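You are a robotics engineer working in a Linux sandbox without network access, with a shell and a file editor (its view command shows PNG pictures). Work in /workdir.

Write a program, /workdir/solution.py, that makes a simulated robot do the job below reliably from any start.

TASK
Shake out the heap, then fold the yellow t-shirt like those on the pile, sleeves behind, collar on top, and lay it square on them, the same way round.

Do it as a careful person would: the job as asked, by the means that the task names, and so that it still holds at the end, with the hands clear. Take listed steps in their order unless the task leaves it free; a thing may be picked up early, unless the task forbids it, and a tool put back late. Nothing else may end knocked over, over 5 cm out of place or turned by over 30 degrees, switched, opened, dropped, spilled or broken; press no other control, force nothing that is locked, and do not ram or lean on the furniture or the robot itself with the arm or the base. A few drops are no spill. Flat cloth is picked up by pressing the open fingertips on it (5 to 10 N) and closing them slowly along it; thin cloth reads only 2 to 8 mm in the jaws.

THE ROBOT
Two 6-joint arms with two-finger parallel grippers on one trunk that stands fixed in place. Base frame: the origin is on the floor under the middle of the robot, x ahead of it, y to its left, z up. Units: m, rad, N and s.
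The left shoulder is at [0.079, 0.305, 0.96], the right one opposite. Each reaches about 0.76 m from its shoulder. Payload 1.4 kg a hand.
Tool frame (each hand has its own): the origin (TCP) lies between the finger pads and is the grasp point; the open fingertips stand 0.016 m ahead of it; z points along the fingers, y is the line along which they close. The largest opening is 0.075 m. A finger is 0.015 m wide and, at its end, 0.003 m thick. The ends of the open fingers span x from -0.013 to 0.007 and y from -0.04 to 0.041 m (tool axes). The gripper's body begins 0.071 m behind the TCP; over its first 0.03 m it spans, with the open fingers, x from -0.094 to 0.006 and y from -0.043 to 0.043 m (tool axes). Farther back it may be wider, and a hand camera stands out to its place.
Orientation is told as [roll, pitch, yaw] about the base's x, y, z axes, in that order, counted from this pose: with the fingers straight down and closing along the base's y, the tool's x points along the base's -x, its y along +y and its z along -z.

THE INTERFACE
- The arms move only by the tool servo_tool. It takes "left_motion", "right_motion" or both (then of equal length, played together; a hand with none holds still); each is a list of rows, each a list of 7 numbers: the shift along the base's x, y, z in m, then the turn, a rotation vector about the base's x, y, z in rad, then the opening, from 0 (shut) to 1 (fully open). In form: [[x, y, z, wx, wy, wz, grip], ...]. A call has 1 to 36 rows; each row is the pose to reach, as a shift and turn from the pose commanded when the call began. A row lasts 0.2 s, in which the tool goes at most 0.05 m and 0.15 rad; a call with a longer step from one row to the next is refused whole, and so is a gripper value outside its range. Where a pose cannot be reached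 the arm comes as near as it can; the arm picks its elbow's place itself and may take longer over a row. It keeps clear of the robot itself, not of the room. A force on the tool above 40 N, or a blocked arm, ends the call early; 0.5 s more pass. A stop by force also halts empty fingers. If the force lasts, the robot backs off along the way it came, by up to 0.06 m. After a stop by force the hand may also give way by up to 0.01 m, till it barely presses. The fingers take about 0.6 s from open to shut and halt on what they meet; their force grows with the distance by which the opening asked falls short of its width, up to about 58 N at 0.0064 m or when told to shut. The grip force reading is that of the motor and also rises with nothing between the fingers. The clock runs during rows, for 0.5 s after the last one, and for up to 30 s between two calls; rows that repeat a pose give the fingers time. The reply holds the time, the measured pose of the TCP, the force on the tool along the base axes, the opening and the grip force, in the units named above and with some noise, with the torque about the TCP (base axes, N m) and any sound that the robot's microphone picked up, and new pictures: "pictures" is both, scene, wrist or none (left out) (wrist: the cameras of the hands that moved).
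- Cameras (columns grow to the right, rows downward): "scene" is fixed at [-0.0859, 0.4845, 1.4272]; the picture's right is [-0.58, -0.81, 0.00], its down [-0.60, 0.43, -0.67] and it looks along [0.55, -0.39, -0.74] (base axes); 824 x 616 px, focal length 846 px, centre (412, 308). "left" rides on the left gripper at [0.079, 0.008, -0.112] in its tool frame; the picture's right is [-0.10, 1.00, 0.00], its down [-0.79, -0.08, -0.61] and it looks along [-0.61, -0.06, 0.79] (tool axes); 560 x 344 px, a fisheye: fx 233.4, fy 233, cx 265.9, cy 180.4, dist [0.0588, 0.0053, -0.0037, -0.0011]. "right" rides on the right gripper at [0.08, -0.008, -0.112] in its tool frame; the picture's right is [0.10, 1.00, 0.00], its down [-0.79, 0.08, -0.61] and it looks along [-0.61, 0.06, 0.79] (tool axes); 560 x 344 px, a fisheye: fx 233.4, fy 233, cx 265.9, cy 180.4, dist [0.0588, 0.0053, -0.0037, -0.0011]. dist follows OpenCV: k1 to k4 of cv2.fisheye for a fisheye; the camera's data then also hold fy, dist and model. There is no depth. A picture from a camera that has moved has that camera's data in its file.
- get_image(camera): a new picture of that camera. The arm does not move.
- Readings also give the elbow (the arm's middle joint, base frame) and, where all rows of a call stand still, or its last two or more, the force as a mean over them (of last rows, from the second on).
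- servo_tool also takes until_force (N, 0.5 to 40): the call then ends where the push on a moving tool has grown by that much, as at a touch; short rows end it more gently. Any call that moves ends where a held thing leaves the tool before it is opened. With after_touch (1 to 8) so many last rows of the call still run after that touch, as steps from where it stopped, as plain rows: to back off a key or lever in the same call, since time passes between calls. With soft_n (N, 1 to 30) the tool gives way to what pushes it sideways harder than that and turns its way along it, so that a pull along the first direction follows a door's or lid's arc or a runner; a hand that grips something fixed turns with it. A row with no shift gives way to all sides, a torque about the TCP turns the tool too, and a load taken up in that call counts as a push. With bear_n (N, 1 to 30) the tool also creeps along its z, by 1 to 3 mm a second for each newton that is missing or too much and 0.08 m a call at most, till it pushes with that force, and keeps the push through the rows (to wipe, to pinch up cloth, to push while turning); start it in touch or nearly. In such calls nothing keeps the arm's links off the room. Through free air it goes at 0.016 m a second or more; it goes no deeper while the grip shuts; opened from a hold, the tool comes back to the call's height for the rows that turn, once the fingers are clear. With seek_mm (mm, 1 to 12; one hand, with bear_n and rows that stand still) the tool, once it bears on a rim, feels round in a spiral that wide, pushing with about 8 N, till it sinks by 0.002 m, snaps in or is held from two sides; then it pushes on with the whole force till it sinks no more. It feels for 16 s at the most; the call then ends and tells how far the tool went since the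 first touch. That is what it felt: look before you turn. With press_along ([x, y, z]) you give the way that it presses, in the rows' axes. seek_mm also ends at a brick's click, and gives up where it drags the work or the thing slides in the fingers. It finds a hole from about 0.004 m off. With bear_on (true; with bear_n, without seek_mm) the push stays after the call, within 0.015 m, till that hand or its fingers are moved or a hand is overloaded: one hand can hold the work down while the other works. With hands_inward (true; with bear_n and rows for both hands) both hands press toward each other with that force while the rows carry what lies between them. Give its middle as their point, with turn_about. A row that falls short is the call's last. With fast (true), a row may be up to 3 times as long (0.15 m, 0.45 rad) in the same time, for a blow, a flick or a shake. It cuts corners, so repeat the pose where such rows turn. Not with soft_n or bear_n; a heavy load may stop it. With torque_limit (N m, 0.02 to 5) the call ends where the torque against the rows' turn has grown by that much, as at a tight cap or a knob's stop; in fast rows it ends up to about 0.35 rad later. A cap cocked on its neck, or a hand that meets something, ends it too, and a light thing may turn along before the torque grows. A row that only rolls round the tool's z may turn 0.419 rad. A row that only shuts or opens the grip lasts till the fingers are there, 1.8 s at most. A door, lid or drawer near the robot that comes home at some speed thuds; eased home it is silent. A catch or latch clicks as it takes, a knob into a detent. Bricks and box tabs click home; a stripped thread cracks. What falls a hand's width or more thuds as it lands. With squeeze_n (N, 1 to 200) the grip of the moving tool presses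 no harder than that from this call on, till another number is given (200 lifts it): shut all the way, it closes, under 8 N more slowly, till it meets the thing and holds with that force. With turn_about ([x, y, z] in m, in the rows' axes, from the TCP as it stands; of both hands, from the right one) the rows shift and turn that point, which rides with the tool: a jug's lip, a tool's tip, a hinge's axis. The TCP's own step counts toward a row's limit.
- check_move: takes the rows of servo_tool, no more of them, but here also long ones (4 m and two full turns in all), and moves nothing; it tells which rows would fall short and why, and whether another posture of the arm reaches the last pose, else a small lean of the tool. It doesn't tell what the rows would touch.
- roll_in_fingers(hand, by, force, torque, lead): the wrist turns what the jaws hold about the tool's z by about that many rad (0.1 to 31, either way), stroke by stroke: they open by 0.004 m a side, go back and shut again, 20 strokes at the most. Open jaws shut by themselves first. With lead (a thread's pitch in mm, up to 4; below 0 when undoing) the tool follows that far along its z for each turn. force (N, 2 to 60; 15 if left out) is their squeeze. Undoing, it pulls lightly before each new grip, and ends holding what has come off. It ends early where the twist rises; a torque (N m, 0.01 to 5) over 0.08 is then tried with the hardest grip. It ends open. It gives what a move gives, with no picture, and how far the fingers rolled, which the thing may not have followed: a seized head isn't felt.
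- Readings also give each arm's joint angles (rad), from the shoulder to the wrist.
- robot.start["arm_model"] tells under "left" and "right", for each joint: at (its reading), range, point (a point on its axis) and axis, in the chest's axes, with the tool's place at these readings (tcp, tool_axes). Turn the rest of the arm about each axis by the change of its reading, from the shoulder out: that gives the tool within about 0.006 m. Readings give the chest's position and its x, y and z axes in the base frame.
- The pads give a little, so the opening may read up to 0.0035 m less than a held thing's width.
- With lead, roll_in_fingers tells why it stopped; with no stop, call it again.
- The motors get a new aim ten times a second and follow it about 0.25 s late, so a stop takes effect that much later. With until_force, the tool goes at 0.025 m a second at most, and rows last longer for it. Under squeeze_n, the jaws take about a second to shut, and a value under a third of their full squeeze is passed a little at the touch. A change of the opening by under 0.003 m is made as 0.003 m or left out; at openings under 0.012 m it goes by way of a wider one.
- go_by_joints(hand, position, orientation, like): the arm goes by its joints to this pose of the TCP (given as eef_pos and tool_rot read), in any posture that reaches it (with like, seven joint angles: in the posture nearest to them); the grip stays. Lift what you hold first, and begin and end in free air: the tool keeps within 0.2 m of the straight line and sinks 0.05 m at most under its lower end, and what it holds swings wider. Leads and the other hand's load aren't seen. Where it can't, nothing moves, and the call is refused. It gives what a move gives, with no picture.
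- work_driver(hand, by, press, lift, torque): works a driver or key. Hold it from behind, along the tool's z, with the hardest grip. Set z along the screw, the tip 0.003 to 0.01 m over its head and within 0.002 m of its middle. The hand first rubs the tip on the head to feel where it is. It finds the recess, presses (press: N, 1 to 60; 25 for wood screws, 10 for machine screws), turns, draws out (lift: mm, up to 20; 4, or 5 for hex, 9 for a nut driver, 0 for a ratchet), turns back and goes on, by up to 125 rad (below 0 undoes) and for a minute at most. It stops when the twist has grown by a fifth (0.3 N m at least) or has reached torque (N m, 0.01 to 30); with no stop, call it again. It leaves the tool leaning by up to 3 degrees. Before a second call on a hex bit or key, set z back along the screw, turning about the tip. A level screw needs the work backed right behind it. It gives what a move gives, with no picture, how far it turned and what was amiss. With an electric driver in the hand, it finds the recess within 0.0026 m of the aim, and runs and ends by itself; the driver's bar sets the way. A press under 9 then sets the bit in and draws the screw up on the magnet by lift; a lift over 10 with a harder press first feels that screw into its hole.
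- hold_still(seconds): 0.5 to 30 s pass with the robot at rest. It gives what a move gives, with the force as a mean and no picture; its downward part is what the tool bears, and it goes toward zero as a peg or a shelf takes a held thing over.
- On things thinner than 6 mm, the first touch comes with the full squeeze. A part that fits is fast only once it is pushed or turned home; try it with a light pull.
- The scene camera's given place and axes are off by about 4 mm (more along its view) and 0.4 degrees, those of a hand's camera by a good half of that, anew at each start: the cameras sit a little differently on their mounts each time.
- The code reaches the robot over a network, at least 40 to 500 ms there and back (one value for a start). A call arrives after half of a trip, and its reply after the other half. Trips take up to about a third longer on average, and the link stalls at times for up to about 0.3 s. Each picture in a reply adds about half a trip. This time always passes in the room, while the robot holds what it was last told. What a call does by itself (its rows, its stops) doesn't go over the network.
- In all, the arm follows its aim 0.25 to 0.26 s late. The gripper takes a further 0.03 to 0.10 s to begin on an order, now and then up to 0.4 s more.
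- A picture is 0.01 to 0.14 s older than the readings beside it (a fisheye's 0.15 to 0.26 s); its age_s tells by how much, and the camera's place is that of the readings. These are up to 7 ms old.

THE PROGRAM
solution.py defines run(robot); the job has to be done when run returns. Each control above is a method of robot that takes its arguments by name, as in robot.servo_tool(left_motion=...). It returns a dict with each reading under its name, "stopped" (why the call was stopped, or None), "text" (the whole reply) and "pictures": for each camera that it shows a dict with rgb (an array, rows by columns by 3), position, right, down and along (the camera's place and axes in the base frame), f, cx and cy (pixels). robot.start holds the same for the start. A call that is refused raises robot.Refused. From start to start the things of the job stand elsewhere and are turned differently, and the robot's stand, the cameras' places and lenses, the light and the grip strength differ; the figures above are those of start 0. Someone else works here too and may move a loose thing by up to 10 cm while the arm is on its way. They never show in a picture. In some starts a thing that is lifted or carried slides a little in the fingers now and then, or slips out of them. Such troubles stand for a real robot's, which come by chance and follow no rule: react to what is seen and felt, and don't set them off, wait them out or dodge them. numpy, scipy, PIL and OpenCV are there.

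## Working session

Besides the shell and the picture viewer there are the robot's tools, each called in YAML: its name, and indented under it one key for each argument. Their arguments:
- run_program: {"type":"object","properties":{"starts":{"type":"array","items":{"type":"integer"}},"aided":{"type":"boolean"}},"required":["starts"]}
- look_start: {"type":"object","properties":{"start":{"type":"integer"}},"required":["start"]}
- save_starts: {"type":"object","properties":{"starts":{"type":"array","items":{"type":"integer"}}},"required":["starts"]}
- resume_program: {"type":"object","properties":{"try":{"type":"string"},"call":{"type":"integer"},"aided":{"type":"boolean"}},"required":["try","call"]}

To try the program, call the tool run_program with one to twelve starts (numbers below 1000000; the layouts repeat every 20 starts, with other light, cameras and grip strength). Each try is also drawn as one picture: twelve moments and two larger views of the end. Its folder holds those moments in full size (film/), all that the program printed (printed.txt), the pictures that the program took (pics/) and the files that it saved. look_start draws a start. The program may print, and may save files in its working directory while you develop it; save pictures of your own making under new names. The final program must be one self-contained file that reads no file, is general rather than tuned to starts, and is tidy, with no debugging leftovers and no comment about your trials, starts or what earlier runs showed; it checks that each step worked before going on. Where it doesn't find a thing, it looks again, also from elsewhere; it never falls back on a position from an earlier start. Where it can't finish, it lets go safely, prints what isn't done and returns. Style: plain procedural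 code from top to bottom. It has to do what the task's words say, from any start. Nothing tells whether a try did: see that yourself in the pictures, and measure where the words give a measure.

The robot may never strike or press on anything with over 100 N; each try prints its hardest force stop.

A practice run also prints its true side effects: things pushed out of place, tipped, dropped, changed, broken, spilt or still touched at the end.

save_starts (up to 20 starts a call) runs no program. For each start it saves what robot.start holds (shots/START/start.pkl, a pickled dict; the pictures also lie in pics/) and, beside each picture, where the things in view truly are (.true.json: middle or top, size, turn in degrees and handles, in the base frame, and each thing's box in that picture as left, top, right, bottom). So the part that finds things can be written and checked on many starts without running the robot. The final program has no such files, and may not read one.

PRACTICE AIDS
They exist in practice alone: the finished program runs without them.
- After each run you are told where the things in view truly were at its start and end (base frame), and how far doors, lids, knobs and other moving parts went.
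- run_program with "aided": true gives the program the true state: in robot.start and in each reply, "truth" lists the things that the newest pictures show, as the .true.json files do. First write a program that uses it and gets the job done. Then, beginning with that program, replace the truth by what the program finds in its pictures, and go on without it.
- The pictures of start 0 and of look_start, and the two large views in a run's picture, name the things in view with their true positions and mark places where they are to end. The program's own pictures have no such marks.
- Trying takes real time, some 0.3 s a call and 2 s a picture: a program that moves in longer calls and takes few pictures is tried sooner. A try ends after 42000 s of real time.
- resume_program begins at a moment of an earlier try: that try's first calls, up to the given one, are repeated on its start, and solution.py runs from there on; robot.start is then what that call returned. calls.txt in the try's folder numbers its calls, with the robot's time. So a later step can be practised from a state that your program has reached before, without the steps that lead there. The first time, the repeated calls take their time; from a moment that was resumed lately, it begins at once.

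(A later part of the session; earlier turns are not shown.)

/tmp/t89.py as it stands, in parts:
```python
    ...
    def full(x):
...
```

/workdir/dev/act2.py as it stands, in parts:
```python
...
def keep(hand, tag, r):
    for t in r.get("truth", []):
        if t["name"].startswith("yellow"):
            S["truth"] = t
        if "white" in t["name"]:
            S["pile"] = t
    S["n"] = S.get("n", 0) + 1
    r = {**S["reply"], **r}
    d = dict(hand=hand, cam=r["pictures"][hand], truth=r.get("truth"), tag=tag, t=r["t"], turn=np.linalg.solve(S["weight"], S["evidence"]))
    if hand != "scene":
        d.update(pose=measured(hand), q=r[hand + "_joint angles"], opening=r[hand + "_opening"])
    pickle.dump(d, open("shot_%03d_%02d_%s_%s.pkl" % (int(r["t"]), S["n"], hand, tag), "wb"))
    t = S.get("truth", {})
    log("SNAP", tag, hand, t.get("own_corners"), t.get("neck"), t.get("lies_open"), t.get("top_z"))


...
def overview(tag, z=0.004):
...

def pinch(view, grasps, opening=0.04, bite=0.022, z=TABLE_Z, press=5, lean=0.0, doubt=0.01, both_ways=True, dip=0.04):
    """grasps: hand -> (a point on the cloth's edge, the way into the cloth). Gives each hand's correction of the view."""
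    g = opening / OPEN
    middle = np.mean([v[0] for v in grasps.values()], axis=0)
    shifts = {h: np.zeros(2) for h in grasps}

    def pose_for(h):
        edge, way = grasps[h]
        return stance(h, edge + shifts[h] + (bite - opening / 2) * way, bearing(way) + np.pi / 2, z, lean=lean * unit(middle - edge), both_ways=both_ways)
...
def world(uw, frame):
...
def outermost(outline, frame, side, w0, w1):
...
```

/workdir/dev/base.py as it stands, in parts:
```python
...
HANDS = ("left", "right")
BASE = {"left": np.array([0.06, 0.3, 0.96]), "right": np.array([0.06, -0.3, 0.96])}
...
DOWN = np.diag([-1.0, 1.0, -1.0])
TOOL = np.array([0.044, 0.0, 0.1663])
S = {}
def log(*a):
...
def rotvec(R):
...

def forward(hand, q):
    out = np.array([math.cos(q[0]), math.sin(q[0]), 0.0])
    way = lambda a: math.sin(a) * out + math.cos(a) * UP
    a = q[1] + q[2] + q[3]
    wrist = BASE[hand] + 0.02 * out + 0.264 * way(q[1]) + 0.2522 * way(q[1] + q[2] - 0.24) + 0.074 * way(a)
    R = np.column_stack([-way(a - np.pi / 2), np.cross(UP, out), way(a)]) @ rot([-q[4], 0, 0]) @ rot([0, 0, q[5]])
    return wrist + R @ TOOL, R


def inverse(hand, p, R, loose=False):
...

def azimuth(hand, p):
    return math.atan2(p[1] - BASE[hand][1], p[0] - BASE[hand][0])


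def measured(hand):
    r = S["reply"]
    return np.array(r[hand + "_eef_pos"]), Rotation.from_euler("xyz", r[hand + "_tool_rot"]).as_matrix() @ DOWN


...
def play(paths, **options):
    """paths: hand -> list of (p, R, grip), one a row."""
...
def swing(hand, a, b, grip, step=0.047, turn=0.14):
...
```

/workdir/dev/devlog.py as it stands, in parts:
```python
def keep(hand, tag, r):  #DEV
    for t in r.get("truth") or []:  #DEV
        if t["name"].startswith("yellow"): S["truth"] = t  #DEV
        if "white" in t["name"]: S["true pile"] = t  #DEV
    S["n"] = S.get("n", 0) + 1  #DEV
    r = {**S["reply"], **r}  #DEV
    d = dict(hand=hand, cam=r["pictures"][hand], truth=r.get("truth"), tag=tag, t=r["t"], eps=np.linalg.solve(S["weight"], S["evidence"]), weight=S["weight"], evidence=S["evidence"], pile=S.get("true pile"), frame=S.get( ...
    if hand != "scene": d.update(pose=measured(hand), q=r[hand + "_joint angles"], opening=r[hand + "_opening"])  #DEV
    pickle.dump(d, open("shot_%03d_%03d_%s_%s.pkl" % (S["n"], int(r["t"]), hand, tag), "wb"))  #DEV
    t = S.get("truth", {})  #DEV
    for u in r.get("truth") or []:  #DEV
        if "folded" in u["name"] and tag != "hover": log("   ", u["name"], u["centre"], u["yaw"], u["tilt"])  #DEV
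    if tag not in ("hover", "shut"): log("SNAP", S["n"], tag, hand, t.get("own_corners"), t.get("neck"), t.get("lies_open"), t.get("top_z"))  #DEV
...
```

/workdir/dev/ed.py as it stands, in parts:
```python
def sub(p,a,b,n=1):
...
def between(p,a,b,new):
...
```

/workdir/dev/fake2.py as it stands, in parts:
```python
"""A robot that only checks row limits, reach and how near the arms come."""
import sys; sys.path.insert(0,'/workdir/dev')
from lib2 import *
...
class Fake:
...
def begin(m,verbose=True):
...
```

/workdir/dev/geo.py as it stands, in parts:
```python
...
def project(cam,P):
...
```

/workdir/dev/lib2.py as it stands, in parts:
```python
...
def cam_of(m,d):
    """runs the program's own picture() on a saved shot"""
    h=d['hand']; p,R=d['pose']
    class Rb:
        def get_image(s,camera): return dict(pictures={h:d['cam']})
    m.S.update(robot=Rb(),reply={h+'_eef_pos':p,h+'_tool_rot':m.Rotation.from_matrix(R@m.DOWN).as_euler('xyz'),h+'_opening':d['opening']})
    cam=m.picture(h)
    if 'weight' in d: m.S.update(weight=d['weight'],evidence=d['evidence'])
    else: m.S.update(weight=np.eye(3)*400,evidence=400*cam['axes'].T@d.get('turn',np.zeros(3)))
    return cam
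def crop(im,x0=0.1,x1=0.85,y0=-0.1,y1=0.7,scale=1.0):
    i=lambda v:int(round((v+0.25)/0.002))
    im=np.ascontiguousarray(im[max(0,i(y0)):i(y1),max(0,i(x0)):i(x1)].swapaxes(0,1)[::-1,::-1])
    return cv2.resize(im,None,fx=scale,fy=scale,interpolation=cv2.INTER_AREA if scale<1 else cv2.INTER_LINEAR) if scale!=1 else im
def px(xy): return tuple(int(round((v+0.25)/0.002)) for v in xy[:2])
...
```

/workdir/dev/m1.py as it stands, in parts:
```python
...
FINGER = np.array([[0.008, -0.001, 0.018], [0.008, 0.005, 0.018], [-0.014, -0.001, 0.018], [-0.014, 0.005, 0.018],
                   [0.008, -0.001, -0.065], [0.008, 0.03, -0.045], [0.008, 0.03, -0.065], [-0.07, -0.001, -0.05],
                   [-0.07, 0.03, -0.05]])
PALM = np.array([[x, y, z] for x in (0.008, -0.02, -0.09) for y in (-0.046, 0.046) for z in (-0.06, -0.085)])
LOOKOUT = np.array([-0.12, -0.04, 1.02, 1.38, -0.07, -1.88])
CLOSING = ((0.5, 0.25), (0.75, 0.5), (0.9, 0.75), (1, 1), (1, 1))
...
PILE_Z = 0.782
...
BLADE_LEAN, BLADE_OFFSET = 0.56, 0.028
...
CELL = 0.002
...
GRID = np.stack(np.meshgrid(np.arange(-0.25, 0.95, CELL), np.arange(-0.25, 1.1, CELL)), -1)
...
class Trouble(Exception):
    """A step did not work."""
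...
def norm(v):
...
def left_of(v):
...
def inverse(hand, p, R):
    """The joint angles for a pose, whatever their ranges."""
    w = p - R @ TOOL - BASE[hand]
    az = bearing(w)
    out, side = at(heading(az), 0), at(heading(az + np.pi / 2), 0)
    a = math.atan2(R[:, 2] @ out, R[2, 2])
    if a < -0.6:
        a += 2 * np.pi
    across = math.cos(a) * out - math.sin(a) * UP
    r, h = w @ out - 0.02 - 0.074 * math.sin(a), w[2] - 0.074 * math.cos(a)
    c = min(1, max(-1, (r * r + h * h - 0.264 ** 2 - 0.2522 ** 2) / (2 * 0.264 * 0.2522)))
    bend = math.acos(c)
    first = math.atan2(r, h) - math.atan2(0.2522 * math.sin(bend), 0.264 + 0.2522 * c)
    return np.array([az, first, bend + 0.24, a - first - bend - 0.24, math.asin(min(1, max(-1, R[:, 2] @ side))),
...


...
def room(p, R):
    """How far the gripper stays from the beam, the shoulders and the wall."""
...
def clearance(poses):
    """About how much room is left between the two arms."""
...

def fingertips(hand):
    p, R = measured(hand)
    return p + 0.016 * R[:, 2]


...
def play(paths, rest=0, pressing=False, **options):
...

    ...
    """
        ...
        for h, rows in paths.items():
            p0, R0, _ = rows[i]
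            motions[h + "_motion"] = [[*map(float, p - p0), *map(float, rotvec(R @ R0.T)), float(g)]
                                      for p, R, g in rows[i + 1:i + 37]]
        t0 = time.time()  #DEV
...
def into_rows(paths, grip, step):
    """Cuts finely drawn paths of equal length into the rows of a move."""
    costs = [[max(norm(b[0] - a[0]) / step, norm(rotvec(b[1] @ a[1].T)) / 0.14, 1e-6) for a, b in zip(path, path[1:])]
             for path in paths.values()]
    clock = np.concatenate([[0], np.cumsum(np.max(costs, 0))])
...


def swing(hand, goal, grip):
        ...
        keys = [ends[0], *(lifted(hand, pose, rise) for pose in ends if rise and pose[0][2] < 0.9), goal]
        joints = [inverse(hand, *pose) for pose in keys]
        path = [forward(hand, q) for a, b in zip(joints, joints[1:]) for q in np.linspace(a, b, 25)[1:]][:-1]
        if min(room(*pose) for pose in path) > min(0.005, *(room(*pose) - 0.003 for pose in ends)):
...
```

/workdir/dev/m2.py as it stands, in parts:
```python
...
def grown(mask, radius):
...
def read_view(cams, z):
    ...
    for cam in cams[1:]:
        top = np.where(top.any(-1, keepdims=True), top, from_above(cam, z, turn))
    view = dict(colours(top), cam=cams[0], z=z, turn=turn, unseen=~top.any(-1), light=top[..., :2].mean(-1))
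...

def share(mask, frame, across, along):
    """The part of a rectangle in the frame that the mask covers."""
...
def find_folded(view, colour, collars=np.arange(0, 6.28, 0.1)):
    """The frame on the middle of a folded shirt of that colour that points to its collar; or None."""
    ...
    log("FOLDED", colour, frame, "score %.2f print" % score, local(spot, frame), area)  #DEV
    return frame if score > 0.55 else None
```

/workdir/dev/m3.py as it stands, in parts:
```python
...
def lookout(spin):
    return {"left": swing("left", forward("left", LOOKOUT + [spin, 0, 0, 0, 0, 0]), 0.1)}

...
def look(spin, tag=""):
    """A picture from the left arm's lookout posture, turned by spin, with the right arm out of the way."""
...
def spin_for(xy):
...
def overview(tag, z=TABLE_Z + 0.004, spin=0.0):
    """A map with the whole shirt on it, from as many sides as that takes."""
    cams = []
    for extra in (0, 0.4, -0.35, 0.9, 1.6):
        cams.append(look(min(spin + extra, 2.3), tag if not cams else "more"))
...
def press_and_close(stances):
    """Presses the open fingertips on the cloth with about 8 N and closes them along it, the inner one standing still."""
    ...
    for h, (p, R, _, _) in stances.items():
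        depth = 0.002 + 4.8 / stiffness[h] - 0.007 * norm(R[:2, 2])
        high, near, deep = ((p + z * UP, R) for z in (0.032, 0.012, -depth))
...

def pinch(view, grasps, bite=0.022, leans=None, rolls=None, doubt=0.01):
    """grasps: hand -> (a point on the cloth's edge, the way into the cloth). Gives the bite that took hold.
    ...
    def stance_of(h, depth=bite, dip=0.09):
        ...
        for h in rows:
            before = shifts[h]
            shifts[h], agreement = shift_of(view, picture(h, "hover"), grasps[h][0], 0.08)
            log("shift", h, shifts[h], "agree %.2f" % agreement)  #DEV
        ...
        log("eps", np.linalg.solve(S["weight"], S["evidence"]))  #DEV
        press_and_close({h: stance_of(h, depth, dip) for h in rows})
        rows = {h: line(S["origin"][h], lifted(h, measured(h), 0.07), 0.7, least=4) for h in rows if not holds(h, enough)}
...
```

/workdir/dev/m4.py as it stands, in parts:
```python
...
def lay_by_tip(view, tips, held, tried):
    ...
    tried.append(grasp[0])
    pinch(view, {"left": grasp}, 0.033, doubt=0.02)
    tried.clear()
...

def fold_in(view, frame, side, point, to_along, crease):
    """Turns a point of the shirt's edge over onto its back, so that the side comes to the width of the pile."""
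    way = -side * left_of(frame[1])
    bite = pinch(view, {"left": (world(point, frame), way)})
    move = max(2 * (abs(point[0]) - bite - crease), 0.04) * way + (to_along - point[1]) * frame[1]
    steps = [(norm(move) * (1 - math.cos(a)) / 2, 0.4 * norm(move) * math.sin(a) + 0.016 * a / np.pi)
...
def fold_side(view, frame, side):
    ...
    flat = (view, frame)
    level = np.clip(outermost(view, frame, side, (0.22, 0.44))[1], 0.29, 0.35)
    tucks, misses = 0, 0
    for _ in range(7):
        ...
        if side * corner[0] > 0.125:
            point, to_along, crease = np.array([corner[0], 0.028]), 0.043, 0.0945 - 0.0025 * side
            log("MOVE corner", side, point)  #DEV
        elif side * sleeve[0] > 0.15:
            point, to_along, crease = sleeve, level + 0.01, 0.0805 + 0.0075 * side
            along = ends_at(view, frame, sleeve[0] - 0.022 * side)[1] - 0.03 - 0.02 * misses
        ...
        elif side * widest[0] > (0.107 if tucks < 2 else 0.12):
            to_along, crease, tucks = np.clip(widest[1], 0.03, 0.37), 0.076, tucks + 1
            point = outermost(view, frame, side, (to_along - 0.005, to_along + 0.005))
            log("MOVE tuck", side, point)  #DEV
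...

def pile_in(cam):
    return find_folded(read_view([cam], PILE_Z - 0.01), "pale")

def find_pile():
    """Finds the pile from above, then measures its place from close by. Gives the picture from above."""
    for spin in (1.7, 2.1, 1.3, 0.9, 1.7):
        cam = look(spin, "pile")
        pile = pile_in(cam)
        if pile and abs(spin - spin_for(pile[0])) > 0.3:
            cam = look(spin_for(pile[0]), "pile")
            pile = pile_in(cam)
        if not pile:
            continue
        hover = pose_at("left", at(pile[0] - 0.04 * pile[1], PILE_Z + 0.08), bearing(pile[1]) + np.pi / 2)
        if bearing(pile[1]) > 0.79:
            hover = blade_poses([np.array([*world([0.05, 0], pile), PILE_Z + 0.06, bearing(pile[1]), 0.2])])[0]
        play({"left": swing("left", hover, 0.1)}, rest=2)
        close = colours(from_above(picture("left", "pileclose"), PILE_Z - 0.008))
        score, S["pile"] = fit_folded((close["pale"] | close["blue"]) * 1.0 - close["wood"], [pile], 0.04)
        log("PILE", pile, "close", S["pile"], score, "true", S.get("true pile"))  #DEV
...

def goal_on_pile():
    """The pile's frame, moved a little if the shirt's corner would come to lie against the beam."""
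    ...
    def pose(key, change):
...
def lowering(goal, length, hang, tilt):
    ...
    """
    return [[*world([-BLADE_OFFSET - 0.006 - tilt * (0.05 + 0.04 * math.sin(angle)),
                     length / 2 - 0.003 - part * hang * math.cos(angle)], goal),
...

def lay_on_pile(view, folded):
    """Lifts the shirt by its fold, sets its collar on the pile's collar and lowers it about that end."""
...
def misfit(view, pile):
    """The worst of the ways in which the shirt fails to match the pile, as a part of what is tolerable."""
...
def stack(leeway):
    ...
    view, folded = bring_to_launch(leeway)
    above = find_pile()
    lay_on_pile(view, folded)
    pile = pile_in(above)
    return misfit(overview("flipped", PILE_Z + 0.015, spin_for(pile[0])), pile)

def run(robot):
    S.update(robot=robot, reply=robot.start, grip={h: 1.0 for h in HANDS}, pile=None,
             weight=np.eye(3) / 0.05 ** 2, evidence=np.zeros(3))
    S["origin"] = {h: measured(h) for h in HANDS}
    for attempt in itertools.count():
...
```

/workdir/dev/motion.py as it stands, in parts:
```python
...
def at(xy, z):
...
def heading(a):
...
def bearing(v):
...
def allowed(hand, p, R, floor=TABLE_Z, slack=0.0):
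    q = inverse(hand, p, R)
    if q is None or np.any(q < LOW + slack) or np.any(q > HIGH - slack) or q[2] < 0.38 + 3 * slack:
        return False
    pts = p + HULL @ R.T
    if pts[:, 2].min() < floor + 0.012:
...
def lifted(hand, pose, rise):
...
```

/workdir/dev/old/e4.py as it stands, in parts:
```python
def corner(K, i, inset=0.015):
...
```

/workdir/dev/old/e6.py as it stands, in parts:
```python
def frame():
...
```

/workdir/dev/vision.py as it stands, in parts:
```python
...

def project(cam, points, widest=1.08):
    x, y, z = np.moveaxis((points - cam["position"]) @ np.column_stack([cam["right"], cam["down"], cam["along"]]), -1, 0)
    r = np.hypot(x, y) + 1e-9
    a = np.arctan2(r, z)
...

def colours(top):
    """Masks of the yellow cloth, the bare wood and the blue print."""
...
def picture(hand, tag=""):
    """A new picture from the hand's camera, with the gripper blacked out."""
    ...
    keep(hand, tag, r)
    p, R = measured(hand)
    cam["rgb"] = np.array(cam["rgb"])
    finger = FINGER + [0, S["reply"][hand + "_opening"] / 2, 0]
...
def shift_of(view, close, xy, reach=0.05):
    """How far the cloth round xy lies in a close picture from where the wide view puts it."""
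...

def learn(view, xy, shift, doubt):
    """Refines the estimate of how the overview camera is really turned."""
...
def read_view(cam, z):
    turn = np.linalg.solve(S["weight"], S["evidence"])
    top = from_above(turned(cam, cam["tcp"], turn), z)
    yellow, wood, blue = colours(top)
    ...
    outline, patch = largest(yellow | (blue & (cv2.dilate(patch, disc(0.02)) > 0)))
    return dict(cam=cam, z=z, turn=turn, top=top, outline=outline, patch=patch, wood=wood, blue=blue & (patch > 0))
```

View /workdir/view/a.png

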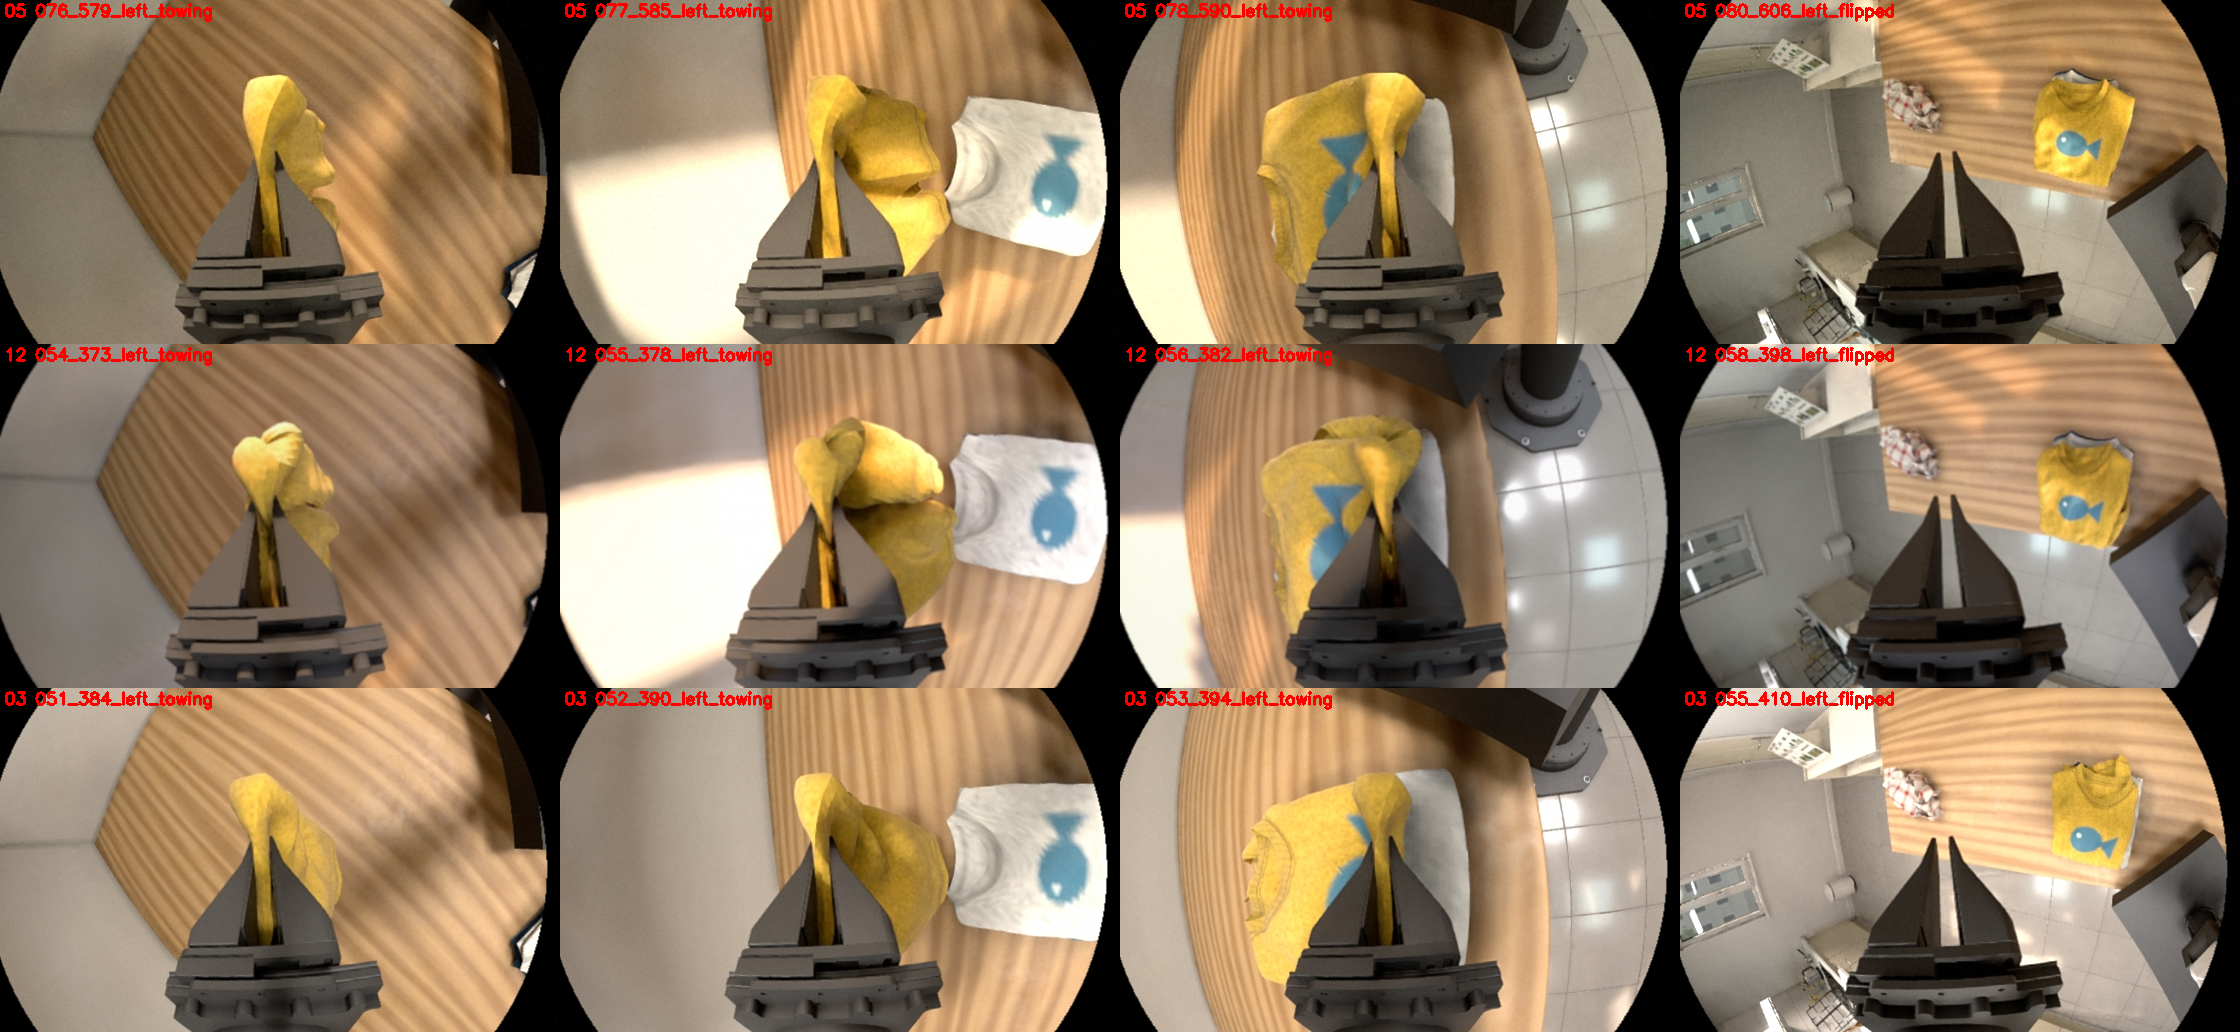

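```bash
cd /workdir; cat > /tmp/e1.py <<'E'
import sys; sys.path.insert(0,'/workdir/dev')
from ed import *
sub('m1','''def forward(hand, q):
    out =''','''def forward(hand, q):
    """The pose that the robot reads at these joint angles."""
    out =''')
sub('m1','''    """The joint angles for a pose, whatever their ranges."""''','''    """The joint angles for a pose as the robot reads it, whatever their ranges."""''')
sub('m1','''def azimuth(hand, p):''','''def set_offsets(wrist):
    """The left wrist's joints are off their readings by so much, yet the hand's place reads true where it starts."""
    offsets = S["offsets"]["left"] = np.r_[0, 0, 0, wrist]
    S["shift"]["left"] = forward("left", S["home"])[0] - forward("left", S["home"] + offsets)[0]


def true_pose(hand, q):
    p, R = forward(hand, q + S["offsets"][hand])
    return p + S["shift"][hand], R


def joints(hand, p, R):
    """What the joints read when the hand truly has that pose."""
    return inverse(hand, p - S["shift"][hand], R) - S["offsets"][hand]


def as_read(hand, p, R):
    return forward(hand, joints(hand, p, R))


def azimuth(hand, p):''')
sub('m1','''    q = inverse(hand, p, R)
    return (q[2] > 0.55''','''    q = joints(hand, p, R)
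    return (q[2] > 0.55''')
sub('m1','''        q = inverse(hand, p, R)
        elbow = BASE[hand] + at((0.02 + 0.264 * math.sin(q[1])) * heading(q[0]), 0.264 * math.cos(q[1]))
        joints = [BASE[hand], elbow, p - R @ TOOL, p + R @ [-0.044, 0, -0.09]]
        links = np.vstack([np.linspace(a, b, 10) for a, b in zip(joints, joints[1:])])''','''        q, base = joints(hand, p, R), BASE[hand] + S["shift"][hand]
        elbow = base + at((0.02 + 0.264 * math.sin(q[1])) * heading(q[0]), 0.264 * math.cos(q[1]))
        chain = [base, elbow, p - R @ TOOL, p + R @ [-0.044, 0, -0.09]]
        links = np.vstack([np.linspace(a, b, 10) for a, b in zip(chain, chain[1:])])''')
between('m1','def measured(hand):','def fingertips','''def reading(hand):
    reply = S["reply"]
    return np.array(reply[hand + "_eef_pos"]), Rotation.from_euler("xyz", reply[hand + "_tool_rot"]).as_matrix() @ DOWN


def measured(hand):
    return true_pose(hand, inverse(hand, *reading(hand)))


''')
sub('m1','''            p0, R0, _ = rows[i]
            motions[h + "_motion"] = [[*map(float, p - p0), *map(float, rotvec(R @ R0.T)), float(g)]
                                      for p, R, g in rows[i + 1:i + 37]]''','''            (p0, R0, _), *read = [(*as_read(h, p, R), grip) for p, R, grip in rows[i:i + 37]]
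            motions[h + "_motion"] = [[*map(float, p - p0), *map(float, rotvec(R @ R0.T)), float(grip)] for p, R, grip in read]''')
sub('m1','''    costs = [[max(norm(b[0] - a[0]) / step, norm(rotvec(b[1] @ a[1].T)) / 0.14, 1e-6) for a, b in zip(path, path[1:])]
             for path in paths.values()]''','''    costs = [[max(norm(b[0] - a[0]) / step, norm(rotvec(b[1] @ a[1].T)) / 0.14, 1e-6) for a, b in zip(read, read[1:])]
             for read in ([as_read(h, *pose) for pose in path] for h, path in paths.items())]''')
sub('m1','''        joints = [inverse(hand, *pose) for pose in keys]
        path = [forward(hand, q) for a, b in zip(joints, joints[1:]) for q in np.linspace(a, b, 25)[1:]][:-1]''','''        angles = [joints(hand, *pose) for pose in keys]
        path = [true_pose(hand, q) for a, b in zip(angles, angles[1:]) for q in np.linspace(a, b, 25)[1:]][:-1]''')
sub('m1','''LOOKOUT = ''','''WRIST_PLAY = np.array([0.05, 0.02, 0.035])
LOOKOUT = ''')

sub('m2','''def project(cam, points, widest=1.08):
''','''def project(cam, points, widest=1.08):
    """The pixels of points given in the tool's frame."""
''')
between('m2','    p, R = measured(hand)\n    cam.update','def colours','''    p, R = reading(hand)
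    cam.update(rgb=np.maximum(cam["rgb"], 1), hand=hand, joints=inverse(hand, p, R), position=(cam["position"] - p) @ R,
               axes=R.T @ np.column_stack([cam["right"], cam["down"], cam["along"]]))
    finger = FINGER + [0, S["reply"][hand + "_opening"] / 2, 0]
    for part in (finger, finger * [1, -1, 1], PALM):
        cv2.fillConvexPoly(cam["rgb"], cv2.convexHull(np.int32(project(cam, part, 3))), (0, 0, 0))
    return cam


def from_above(cam, z):
    """The picture as a map, if all lay at the height z."""
    p, R = true_pose(cam["hand"], cam["joints"])
    pixels = project(cam, (np.dstack([GRID, np.full(GRID.shape[:2], z)]) - p) @ R).astype(np.float32)
    top = cv2.remap(cam["rgb"], pixels[..., 0], pixels[..., 1], cv2.INTER_LINEAR)
    return top * ~grown(top.max(-1) == 0, CELL)[..., None]


''')
sub('m2','''    turn = np.linalg.solve(S["weight"], S["evidence"])
    top = from_above(cams[0], z, turn)''','''    top = from_above(cams[0], z)''')
sub('m2','top, from_above(cam, z, turn))','top, from_above(cam, z))')
sub('m2','z=z, turn=turn, ','z=z, ')
between('m2','def learn(view','def share(','''def sight(cam, xy, z):
    """The line of sight to a point of the map: joint readings, then its start and direction in the tool's frame."""
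    p, R = true_pose(cam["hand"], cam["joints"])
    return cam["joints"], cam["position"], (at(xy, z) - p) @ R - cam["position"]


def calibrate():
    """Finds the left wrist's offsets with which its far and close sights of the same places agree best."""
    def spot(z, q, eye, ray):
        p, R = true_pose("left", q)
        eye, ray = p + R @ eye, R @ ray
        return (eye + ray * (z - eye[2]) / ray[2])[:2]

    def faults(x):
        set_offsets(x * WRIST_PLAY)
        return np.concatenate([x, *((spot(z, *far) - spot(z, *close)) / doubt for z, doubt, far, close in S["sights"])])

    fit = least_squares(faults, S["offsets"]["left"][3:] / WRIST_PLAY, loss="soft_l1", xtol=0.01)
    set_offsets(np.clip(fit.x, -3, 3) * WRIST_PLAY)
    S["origin"]["left"] = measured("left")
    log("eps", S["offsets"]["left"][3:])  #DEV


''')
sub('devlog','''eps=np.linalg.solve(S["weight"], S["evidence"]), weight=S["weight"], evidence=S["evidence"], ''','''wrist=S["offsets"]["left"][3:], home=S["home"], seen_pile=S["pile"], ''')
sub('devlog','pose=measured(hand)','pose=reading(hand)')

sub('m3','''swing("left", forward("left", LOOKOUT''','''swing("left", true_pose("left", LOOKOUT''')
sub('m3','''    cams = []
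    for extra''','''    calibrate()
    cams = []
    for extra''')
sub('m3','depth = 0.002 + 4.8 / stiffness[h] - 0.007 * norm(R[:2, 2])','depth = 4.8 / stiffness[h] - 0.0035 * norm(R[:2, 2])')
sub('m3','rolls=None, doubt=0.01)','rolls=None, doubt=0.005)')
between('m3','            before = shifts[h]\n','        press_and_close({h: stance_of','''            before, edge, cam = shifts[h], grasps[h][0], picture(h, "hover")
            shifts[h], agreement = shift_of(view, cam, edge, 0.08)
            log("shift", h, shifts[h], "agree %.2f" % agreement)  #DEV
            if norm(shifts[h] - before) > 0.025:
                play({h: swing(h, lifted(h, stance_of(h)[:2], 0.06), S["grip"][h])}, rest=2)
                cam = picture(h, "hover")
                shifts[h], agreement = shift_of(view, cam, edge, 0.08)
                log("shift again", h, shifts[h], "agree %.2f" % agreement)  #DEV
            if agreement < 0.5:
                raise Trouble("the shirt is not where it lay")
            if h == "left" and depth == bite:
                S["sights"].append((view["z"], doubt, sight(view["cam"], edge, view["z"]), sight(cam, edge + shifts[h], view["z"])))
''')
s=open('/workdir/dev/m4.py').read().replace('doubt=0.02','doubt=0.01'); open('/workdir/dev/m4.py','w').write(s)
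between('m4','def pile_in(cam):','def goal_on_pile','''def find_pile():
    """The pile's frame, as seen from right above it."""
    def pile_from(spin):
        return find_folded(read_view([look(spin, "pile")], PILE_Z - 0.01), "pale")

    for spin in (1.7, 2.1, 1.3, 0.9, 1.7):
        pile = pile_from(spin)
        if pile and abs(spin - spin_for(pile[0])) > 0.3:
            pile = pile_from(spin_for(pile[0]))
        if pile:
            log("PILE", pile)  #DEV
            return pile
    raise Trouble("the pile is not to be seen")


''')
sub('m4','''    above = find_pile()
    lay_on_pile(view, folded)
    pile = pile_in(above)
    return misfit(overview("flipped", PILE_Z + 0.015, spin_for(pile[0])), pile)''','''    S["pile"] = find_pile()
    lay_on_pile(view, folded)
    return misfit(overview("flipped", PILE_Z + 0.015, spin_for(S["pile"][0])), S["pile"])''')
between('m4','    S.update(robot=robot','    S["origin"] = {h: measured','''    S.update(robot=robot, reply=robot.start, grip={h: 1.0 for h in HANDS}, pile=None, sights=[],
             offsets={h: np.zeros(6) for h in HANDS}, shift={h: np.zeros(3) for h in HANDS})
    S["home"] = inverse("left", *reading("left"))
''')
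between('m4','    return [[*world([-BLADE_OFFSET','def lay_on_pile','''    return [[*world([-BLADE_OFFSET - 0.009 - (0.007 + 0.07 * tilt) * math.sin(angle),
                     length / 2 - 0.003 + 0.03 * tilt - part * hang * math.cos(angle)], goal),
             PILE_Z + part * hang * math.sin(angle), bearing(goal[1]), 0.4]
            for part, angle in ((1.15, 1.62), (0.975, 1.57), (0.93, 1.15), (0.93, 0.75), (0.97, 0.4), (1, 0.15))]


''')
E
cat dev/ed.py; python3 /tmp/e1.py; cat dev/fake2.py | head -80; cat /tmp/t65.py
```

```text
def sub(p,a,b,n=1):
    p='/workdir/dev/%s.py'%p
    s=open(p).read(); assert s.count(a)>=1,(p,a); assert n==0 or s.count(a)==1,('many',p,a); open(p,'w').write(s.replace(a,b))
def between(p,a,b,new):
    p='/workdir/dev/%s.py'%p
    s=open(p).read(); i=s.index(a); j=s.index(b,i+1) if b else len(s); open(p,'w').write(s[:i]+new+s[j:])
"""A robot that only checks row limits, reach and how near the arms come."""
import sys; sys.path.insert(0,'/workdir/dev')
from lib2 import *
from scipy.spatial.transform import Rotation as Rt
def skeleton(m,h,p,R):
    q=m.inverse(h,p,R); out=m.at(m.heading(q[0]),0); w=lambda a:np.sin(a)*out+np.cos(a)*m.UP
    a=m.BASE[h]+0.02*out; b=a+0.264*w(q[1]); c=b+0.2522*w(q[1]+q[2]-0.24); d=p-R@m.TOOL; e=p+R@[-0.044,0,-0.08]
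    return np.vstack([np.linspace(u,v,8) for u,v in ((a,b),(b,c),(c,d),(d,e),(e,p))]+[p+m.HULL@R.T])
class Fake:
    class Refused(Exception): pass
    def __init__(s,m,sid=10):
        s.m=m; s.start=pickle.load(open(f'/workdir/shots/{sid}/start.pkl','rb')); s.r=dict(s.start); s.r['stopped']=None; s.r['text']=''; s.cam=None; s.verbose=True
        s.pose={h:(np.array(s.r[h+'_eef_pos']),Rt.from_euler('xyz',s.r[h+'_tool_rot']).as_matrix()@m.DOWN) for h in m.HANDS}
    def servo_tool(s,fast=False,**k):
        m=s.m; hs=[h for h in m.HANDS if h+'_motion' in k]; n=len(k[hs[0]+'_motion']); assert n<=36
        p0=dict(s.pose); near=1; notes=set()
        for i in range(n):
            for h in hs:
                r=k[h+'_motion'][i]; p=p0[h][0]+r[:3]; R=m.rot(r[3:6])@p0[h][1]; f=3 if fast else 1
                assert 0<=r[6]<=1
                assert np.linalg.norm(p-s.pose[h][0])<=0.05*f,('step',p,s.pose[h][0]); assert np.linalg.norm(m.rotvec(R@s.pose[h][1].T))<=0.15*f,'turn'
                q=m.inverse(h,p,R)
                if np.any(q<m.LOW-0.025) or np.any(q>m.HIGH+0.025) or q[2]<0.25: notes.add('OUT %s %s %s'%(h,p.round(2),q.round(2)))
                if m.room(p,R)<0.004: notes.add('ROOM %s %.3f'%(h,m.room(p,R)))
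                if p[2]<0.74: notes.add('LOW '+h)
                s.pose[h]=(p,R); s.r[h+'_opening']=max(0.004,r[6]*0.075)
            near=min(near,m.clearance(s.pose))
        for h in hs:
            p,R=s.pose[h]; s.r[h+'_force']=[0,0,8.]; s.r[h+'_eef_pos']=list(p); s.r[h+'_tool_rot']=list(Rt.from_matrix(R@m.DOWN).as_euler('xyz'))
        s.r['t']+=0.2*n+0.7
        if s.verbose or notes or near<0.02: print('  t=%.1f n=%d'%(s.r['t'],n),*['%s %s y%.1f l%s'%(h[0],s.pose[h][0].round(3),m.split(s.pose[h][1])[0],m.split(s.pose[h][1])[1].round(1)) for h in hs],'near %.3f'%near,list(notes)[:2] or '')
        return dict(s.r)
    def get_image(s,camera): return dict(pictures={camera:s.start['pictures'][camera]})
def setup(verbose=True):
    m=load('m1','m2','m3','m4',quiet=True); m.snap=lambda *a:None
    m.shift_of=lambda *a:(np.zeros(2),1)
    return m
def view_of(m,f,z=0.744,eps=None):
    old=dict(m.S); cam=cam_of(m,shot(glob.glob('/workdir/runs/'+f)[0])); v=m.read_view([cam],z); m.S.update(old); return v
def begin(m,verbose=True):
    r=Fake(m); r.verbose=verbose
    m.S.update(robot=r,reply=r.r,grip={h:1. for h in m.HANDS},pile=None,weight=np.eye(3)*400,evidence=np.zeros(3),limit=1e9)
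    m.S['origin']={h:m.measured(h) for h in m.HANDS}
    return r
Fake.hold_still=lambda s,seconds:dict(s.r)
import sys,time; sys.path.insert(0,'/workdir/dev')
from fake2 import *
m=setup(); r=begin(m,False)
np.set_printoptions(precision=2,suppress=True,linewidth=220)
v=view_of(m,'043_start79/shot_040_279_left_flipped.pkl',0.755); fr=m.find_folded(v,'yellow')
tilts=[]; bp=m.blade_poses
def spy(keys):
    out=bp(keys); tilts.append([np.arcsin((R@[-np.cos(0.56),0,-np.sin(0.56)])[2]) for p,R in out]); backs.append([m.split(R)[1]@m.heading(k[3]) for (p,R),k in zip(out,keys)]); return out
m.blade_poses=spy; backs=[]
for xy,a in (((-0.038,0.637),0.6),((0.001,0.681),0.65),((0.03,0.557),0.25),((0.071,0.625),0.57),((0.02,0.562),0.74),((0.04,0.65),0.3),((0.1,0.62),0.3),((0.05,0.647),1.07)):
    m.S['pile']=(np.array(xy),m.heading(a)); m.look(0.6); tilts.clear(); backs.clear(); t0=r.r['t']
    m.lay_on_pile(v,fr); print(xy,a,'top %.2f'%tilts[0][0],np.array(tilts[2][::6]),np.array(tilts[3][::4]),np.array(backs[3][::4]))
```

```bash
cd /workdir; cat > /tmp/e2.py <<'E'
import sys; sys.path.insert(0,'/workdir/dev')
from ed import *
sub('m4','''def fold_in(view, frame, side, point, to_along, crease):
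    """Turns a point of the shirt's edge over onto its back, so that the side comes to the width of the pile."""
    way = -side * left_of(frame[1])
    bite = pinch(view, {"left": (world(point, frame), way)})
    move = max(2 * (abs(point[0]) - bite - crease), 0.04) * way + (to_along - point[1]) * frame[1]''','''def fold_in(view, frame, side, point, forth, crease):
    """Turns a point of the shirt's edge over onto its back about the crease, and so far forth toward the collar."""
    way = -side * left_of(frame[1])
    bite = pinch(view, {"left": (world(point, frame), way)})
    move = max(2 * (abs(point[0]) - crease) - bite - 0.022, 0.04) * way + forth * frame[1]''')
sub('m4','''    level = np.clip(outermost(view, frame, side, (0.22, 0.44))[1], 0.29, 0.35)
''','')
sub('m4','point, to_along, crease = np.array([corner[0], 0.028]), 0.043, 0.0945 - 0.0025 * side','point, forth, crease = np.array([corner[0], 0.028]), 0.015, 0.092')
sub('m4','point, to_along, crease = sleeve, level + 0.01, 0.0805 + 0.0075 * side','point, forth, crease = sleeve, 0.008, 0.0795 + 0.0025 * side')
sub('m4','''            to_along, crease, tucks = np.clip(widest[1], 0.03, 0.37), 0.076, tucks + 1
            point = outermost(view, frame, side, (to_along - 0.005, to_along + 0.005))''','''            along, forth, crease, tucks = np.clip(widest[1], 0.03, 0.37), 0, 0.072, tucks + 1
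            point = outermost(view, frame, side, (along - 0.005, along + 0.005))''')
sub('m4','fold_in(view, frame, side, point, to_along, crease)\n        except','fold_in(view, frame, side, point, forth, crease)\n        except')
sub('m2','score > 0.55','score > 0.45')
E
python3 /tmp/e2.py
python3 - <<'E'
s=open('/workdir/dev/lib2.py').read()
i=s.index("    cam=m.picture(h)"); j=s.index("def crop")
s=s[:i]+'''    cam=m.picture(h)
    calib(m,d)
    return cam
def calib(m,d):
    m.S.update(offsets={h:np.zeros(6) for h in m.HANDS},shift={h:np.zeros(3) for h in m.HANDS},home=d.get('home',m.inverse('left',np.array([0.29,0.34,0.977]),m.DOWN)))
    if 'wrist' in d: m.set_offsets(d['wrist'])
    elif 'eps' in d: m.set_offsets(np.array([[-0.212,0.773,0.601],[-0.977,-0.168,-0.128],[-0.012,-0.561,0.83]])@d['eps']*[1.2,1,1])
'''+s[j:]
open('/workdir/dev/lib2.py','w').write(s)
s=open('/workdir/dev/fake2.py').read()
s=s.replace("def begin(m,verbose=True):\n    r=Fake(m)","def begin(m,verbose=True,wrist=(0,0,0),sid=10):\n    r=Fake(m,sid)")
s=s.replace("weight=np.eye(3)*400,evidence=np.zeros(3),limit=1e9)","sights=[],offsets={h:np.zeros(6) for h in m.HANDS},shift={h:np.zeros(3) for h in m.HANDS})\n    m.S['home']=m.inverse('left',*m.reading('left')); m.set_offsets(np.array(wrist,float)); m.calibrate=lambda:None")
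s=s.replace("if m.room(p,R)<0.004: notes.add('ROOM %s %.3f'%(h,m.room(p,R)))\n                if p[2]<0.74:","T=m.true_pose(h,q)\n                if m.room(*T)<0.004: notes.add('ROOM %s %.3f'%(h,m.room(*T)))\n                if T[0][2]<0.74:")
s=s.replace("m.clearance(s.pose))","m.clearance({h:m.true_pose(h,m.inverse(h,*s.pose[h])) for h in m.HANDS}))")
open('/workdir/dev/fake2.py','w').write(s)
E
grep -n "FOLDED yellow" runs/04[38]_*/log.txt | sed 's/.*start//; s/FOLDED.*score//; s/print.*//' | awk -F'[: ]+' '{printf "%s:%s ", $1, $3}'; echo; grep -n "FOLDED pale" runs/04[38]_*/log.txt | sed 's/.*start//; s/FOLDED.*score//; s/print.*//' | awk -F'[: ]+' '{printf "%s:%s ", $1, $3}'; echo; grep -B14 -A22 -m1 "TROUBLE an arm fell" runs/048_start101/log.txt | cut -c1-230
```

```text
65/log.txt:0.57 65/log.txt:0.61 65/log.txt:0.69 66/log.txt:0.89 66/log.txt:0.90 66/log.txt:0.92 67/log.txt:0.71 67/log.txt:0.67 67/log.txt:0.71 68/log.txt:0.82 71/log.txt:0.63 73/log.txt:0.80 73/log.txt:0.84 73/log.txt:0.78 76/log.txt:0.68 79/log.txt:0.68 79/log.txt:0.72 79/log.txt:0.75 79/log.txt:0.75 79/log.txt:0.73 79/log.txt:0.73 82/log.txt:0.85 82/log.txt:0.82 82/log.txt:0.88 100/log.txt:0.71 100/log.txt:0.72 100/log.txt:0.80 101/log.txt:0.91 101/log.txt:0.90 101/log.txt:0.91 102/log.txt:0.86 102/log.txt:0.84 102/log.txt:0.85 103/log.txt:0.56 103/log.txt:0.62 103/log.txt:0.75 105/log.txt:0.87 105/log.txt:0.86 105/log.txt:0.87 106/log.txt:0.63 106/log.txt:0.67 106/log.txt:0.73 107/log.txt:0.57 107/log.txt:0.55 107/log.txt:0.67 112/log.txt:0.85 112/log.txt:0.85 112/log.txt:0.87 114/log.txt:0.67 114/log.txt:0.62 114/log.txt:0.76 119/log.txt:0.52 
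65/log.txt:0.85 65/log.txt:0.84 65/log.txt:0.84 66/log.txt:0.80 66/log.txt:0.80 67/log.txt:0.67 67/log.txt:0.67 73/log.txt:0.87 73/log.txt:0.87 79/log.txt:0.79 79/log.txt:0.79 79/log.txt:0.79 79/log.txt:0.79 82/log.txt:0.79 82/log.txt:0.79 100/log.txt:0.82 100/log.txt:0.82 101/log.txt:0.91 101/log.txt:0.91 102/log.txt:0.78 102/log.txt:0.78 103/log.txt:0.84 103/log.txt:0.83 103/log.txt:0.83 105/log.txt:0.83 105/log.txt:0.81 105/log.txt:0.81 106/log.txt:0.79 106/log.txt:0.79 107/log.txt:0.72 107/log.txt:0.72 112/log.txt:0.91 112/log.txt:0.89 112/log.txt:0.89 114/log.txt:0.81 114/log.txt:0.81 
   room 0.032
   room 0.056
   room 0.081
PINCH left (array([0.314, 0.129]), array([0.469, 0.883])) (-0.5071541171272732, array([ 0.411, -0.122])) r 0.304 opening 0.040
PINCH right (array([0.54 , 0.013]), array([0.469, 0.883])) (2.6344385364625196, array([ 0.411, -0.122])) r 0.575 opening 0.040
  t=277.2 (12s) left to [0.312 0.13  0.817] y-0.5 [ 0.4 -0.1] err [-0.003 -0.001 -0.   ] [-0.002  0.008  0.015] F [-0.8, 0.1, 2.8] open 0.0398   
  t=277.2 (12s) right to [0.543 0.012 0.82 ] y2.4 [ 0.4 -0.1] err [-0.    -0.     0.002] [ 0.012  0.002 -0.011] F [-1.5, -1.6, 1.7] open 0.0401   
shift left [-0.002 -0.012] agree 0.98
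shift right [-0.002  0.01 ] agree 0.97
eps [-0.011  0.036  0.033]
  t=279.1 (8s) left to [0.31  0.118 0.756] y-0.5 [ 0.4 -0.1] err [-0.001  0.001  0.009] [ 0.007 -0.001 -0.009] F [-4.4, 2.8, 11.5] open 0.0394   
  t=279.1 (8s) right to [0.539 0.022 0.758] y2.6 [ 0.5 -0.2] err [ 0.001 -0.003  0.038] [ 0.045  0.022 -0.05 ] F [8.7, 7.8, -1.0] open 0.0401  ['row 3 (row 3: the arm would meet the other arm; short by 0.007 m and 0.07 rad)'] 
  t=279.9 (9s) right to [0.539 0.022 0.752] y2.6 [ 0.5 -0.2] err [ 0.001 -0.002  0.043] [ 0.046  0.021 -0.049] F [4.3, 2.0, 0.0] open 0.0401  ['row 1 (row 1: the arm would meet the other arm; short by 0.004 m and 0.0 rad)'] 
  t=280.7 (10s) right to [0.539 0.022 0.746] y2.6 [ 0.5 -0.2] err [ 0.002 -0.003  0.048] [ 0.048  0.02  -0.05 ] F [3.3, 0.6, 1.2] open 0.0401  ['row 1 (row 1: the arm would meet the other arm; short by 0.005 m and 0.0 rad)'] 
TROUBLE an arm fell short of its goal
  t=282.2 (20s) left to [0.297 0.122 0.872] y-0.5 [ 0.3 -0.1] err [ 0.008 -0.001 -0.1  ] [ 0.011 -0.057 -0.011] F [-3.4, -3.1, -3.9] open 0.0346  ['row 4 (row 4: the arm would meet the other arm; short by 0.01 m and 0.017 rad)'] 
  t=282.2 (20s) right to [0.519 0.027 0.914] y2.4 [ 0.5 -0.1] err [ 0.02  -0.008 -0.11 ] [-0.143  0.014  0.095] F [9.2, 8.7, -1.6] open 0.0351  ['row 4 (row 4: the arm would meet the other arm; short by 0.008 m and 0.035 rad)'] 
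  t=283.5 (8s) left to [0.293 0.124 0.889] y-0.5 [ 0.3 -0.1] err [ 0.011 -0.003 -0.113] [ 0.002  0.003 -0.   ] F [-1.3, -1.0, 1.5] open 0.0346 stopped in row 4 (left hand): the arm was blocked (forearm on the other arm); the comma
  t=283.5 (8s) right to [0.517 0.028 0.922] y2.4 [ 0.5 -0.1] err [ 0.023 -0.007 -0.116] [-0.136  0.01   0.091] F [-0.5, -1.4, 0.0] open 0.0351 stopped in row 4 (left hand): the arm was blocked (forearm on the other arm); the comma
  t=285.1 (4s) left to [0.292 0.124 0.891] y-0.5 [ 0.3 -0.1] err [-0.002  0.003 -0.081] [ 0.01   0.014 -0.004] F [3.5, -2.2, -3.5] open 0.0346   
  t=285.1 (4s) right to [0.518 0.028 0.925] y2.4 [ 0.5 -0.1] err [ 0.015 -0.006 -0.104] [-0.117  0.013  0.054] F [6.8, 5.7, -0.8] open 0.0351  ['row 5 (row 5: the arm would meet the other arm; short by 0.014 m and 0.035 rad)'] 
  t=286.4 (2s) left to [0.29  0.127 0.81 ] y-0.5 [ 0.3 -0.1] err [-0. -0.  0.] [0.001 0.002 0.003] F [-0.9, 3.2, -2.2] open 0.0376   
  t=286.4 (2s) right to [0.533 0.022 0.822] y2.5 [ 0.5 -0.2] err [ 0. -0.  0.] [-0.001  0.001 -0.001] F [3.9, 2.8, -1.0] open 0.0382   
  t=287.7 (2s) left to [0.407 0.204 1.251] y1.7 [ 0.8 -0.2] err [-0.108 -0.083 -0.433] [ 1.196 -0.025 -1.871] F [-0.9, 0.7, -1.6] open 0.007  ['row 1 (row 1: the arm would meet the other arm; short by 0.015 m and 0.07 rad)'] 
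  t=287.7 (2s) right to [ 0.38 -0.23  0.98] y0.3 [0. 0.] err [ 0.151  0.231 -0.15 ] [-0.601 -0.095  2.031] F [6.7, 8.2, -1.1] open 0.0081   
TROUBLE an arm fell short of its goal
  t=289.8 (4s) left to [0.287 0.125 0.935] y-0.5 [ 0.3 -0.1] err [ 0.001 -0.     0.002] [-0.005  0.     0.004] F [-0.2, -0.5, -3.5] open 0.0351   
  t=289.8 (4s) right to [0.511 0.009 0.949] y2.4 [ 0.5 -0.1] err [ 0.003 -0.001 -0.   ] [ 0.007 -0.004 -0.01 ] F [8.0, 10.5, 1.0] open 0.0351   
  t=294.0 (7s) left to [0.407 0.204 1.251] y1.7 [ 0.8 -0.2] err [-0.001 -0.    -0.001] [ 0.005 -0.002 -0.003] F [-1.0, -0.2, -1.1] open 0.0083   
  t=294.0 (7s) right to [ 0.38 -0.23  0.98] y0.3 [0. 0.] err [0.    0.001 0.003] [-0.006 -0.003  0.011] F [-1.7, -0.6, -2.0] open 0.0083   
SNAP 43 after_failed left None None None None
   hem? [0.558 0.004] [0.3  0.14] score 1.68 body 1.00 straight 1.00 flank 0.55 width 0.292 seam 0.063
STATE failed hem ((array([0.429, 0.072]), array([0.466, 0.885])), np.float64(0.29165047574108294)) area 0.108 print 0.0
   room 0.039
   room 0.061
   room 0.086
MOVE tip
```

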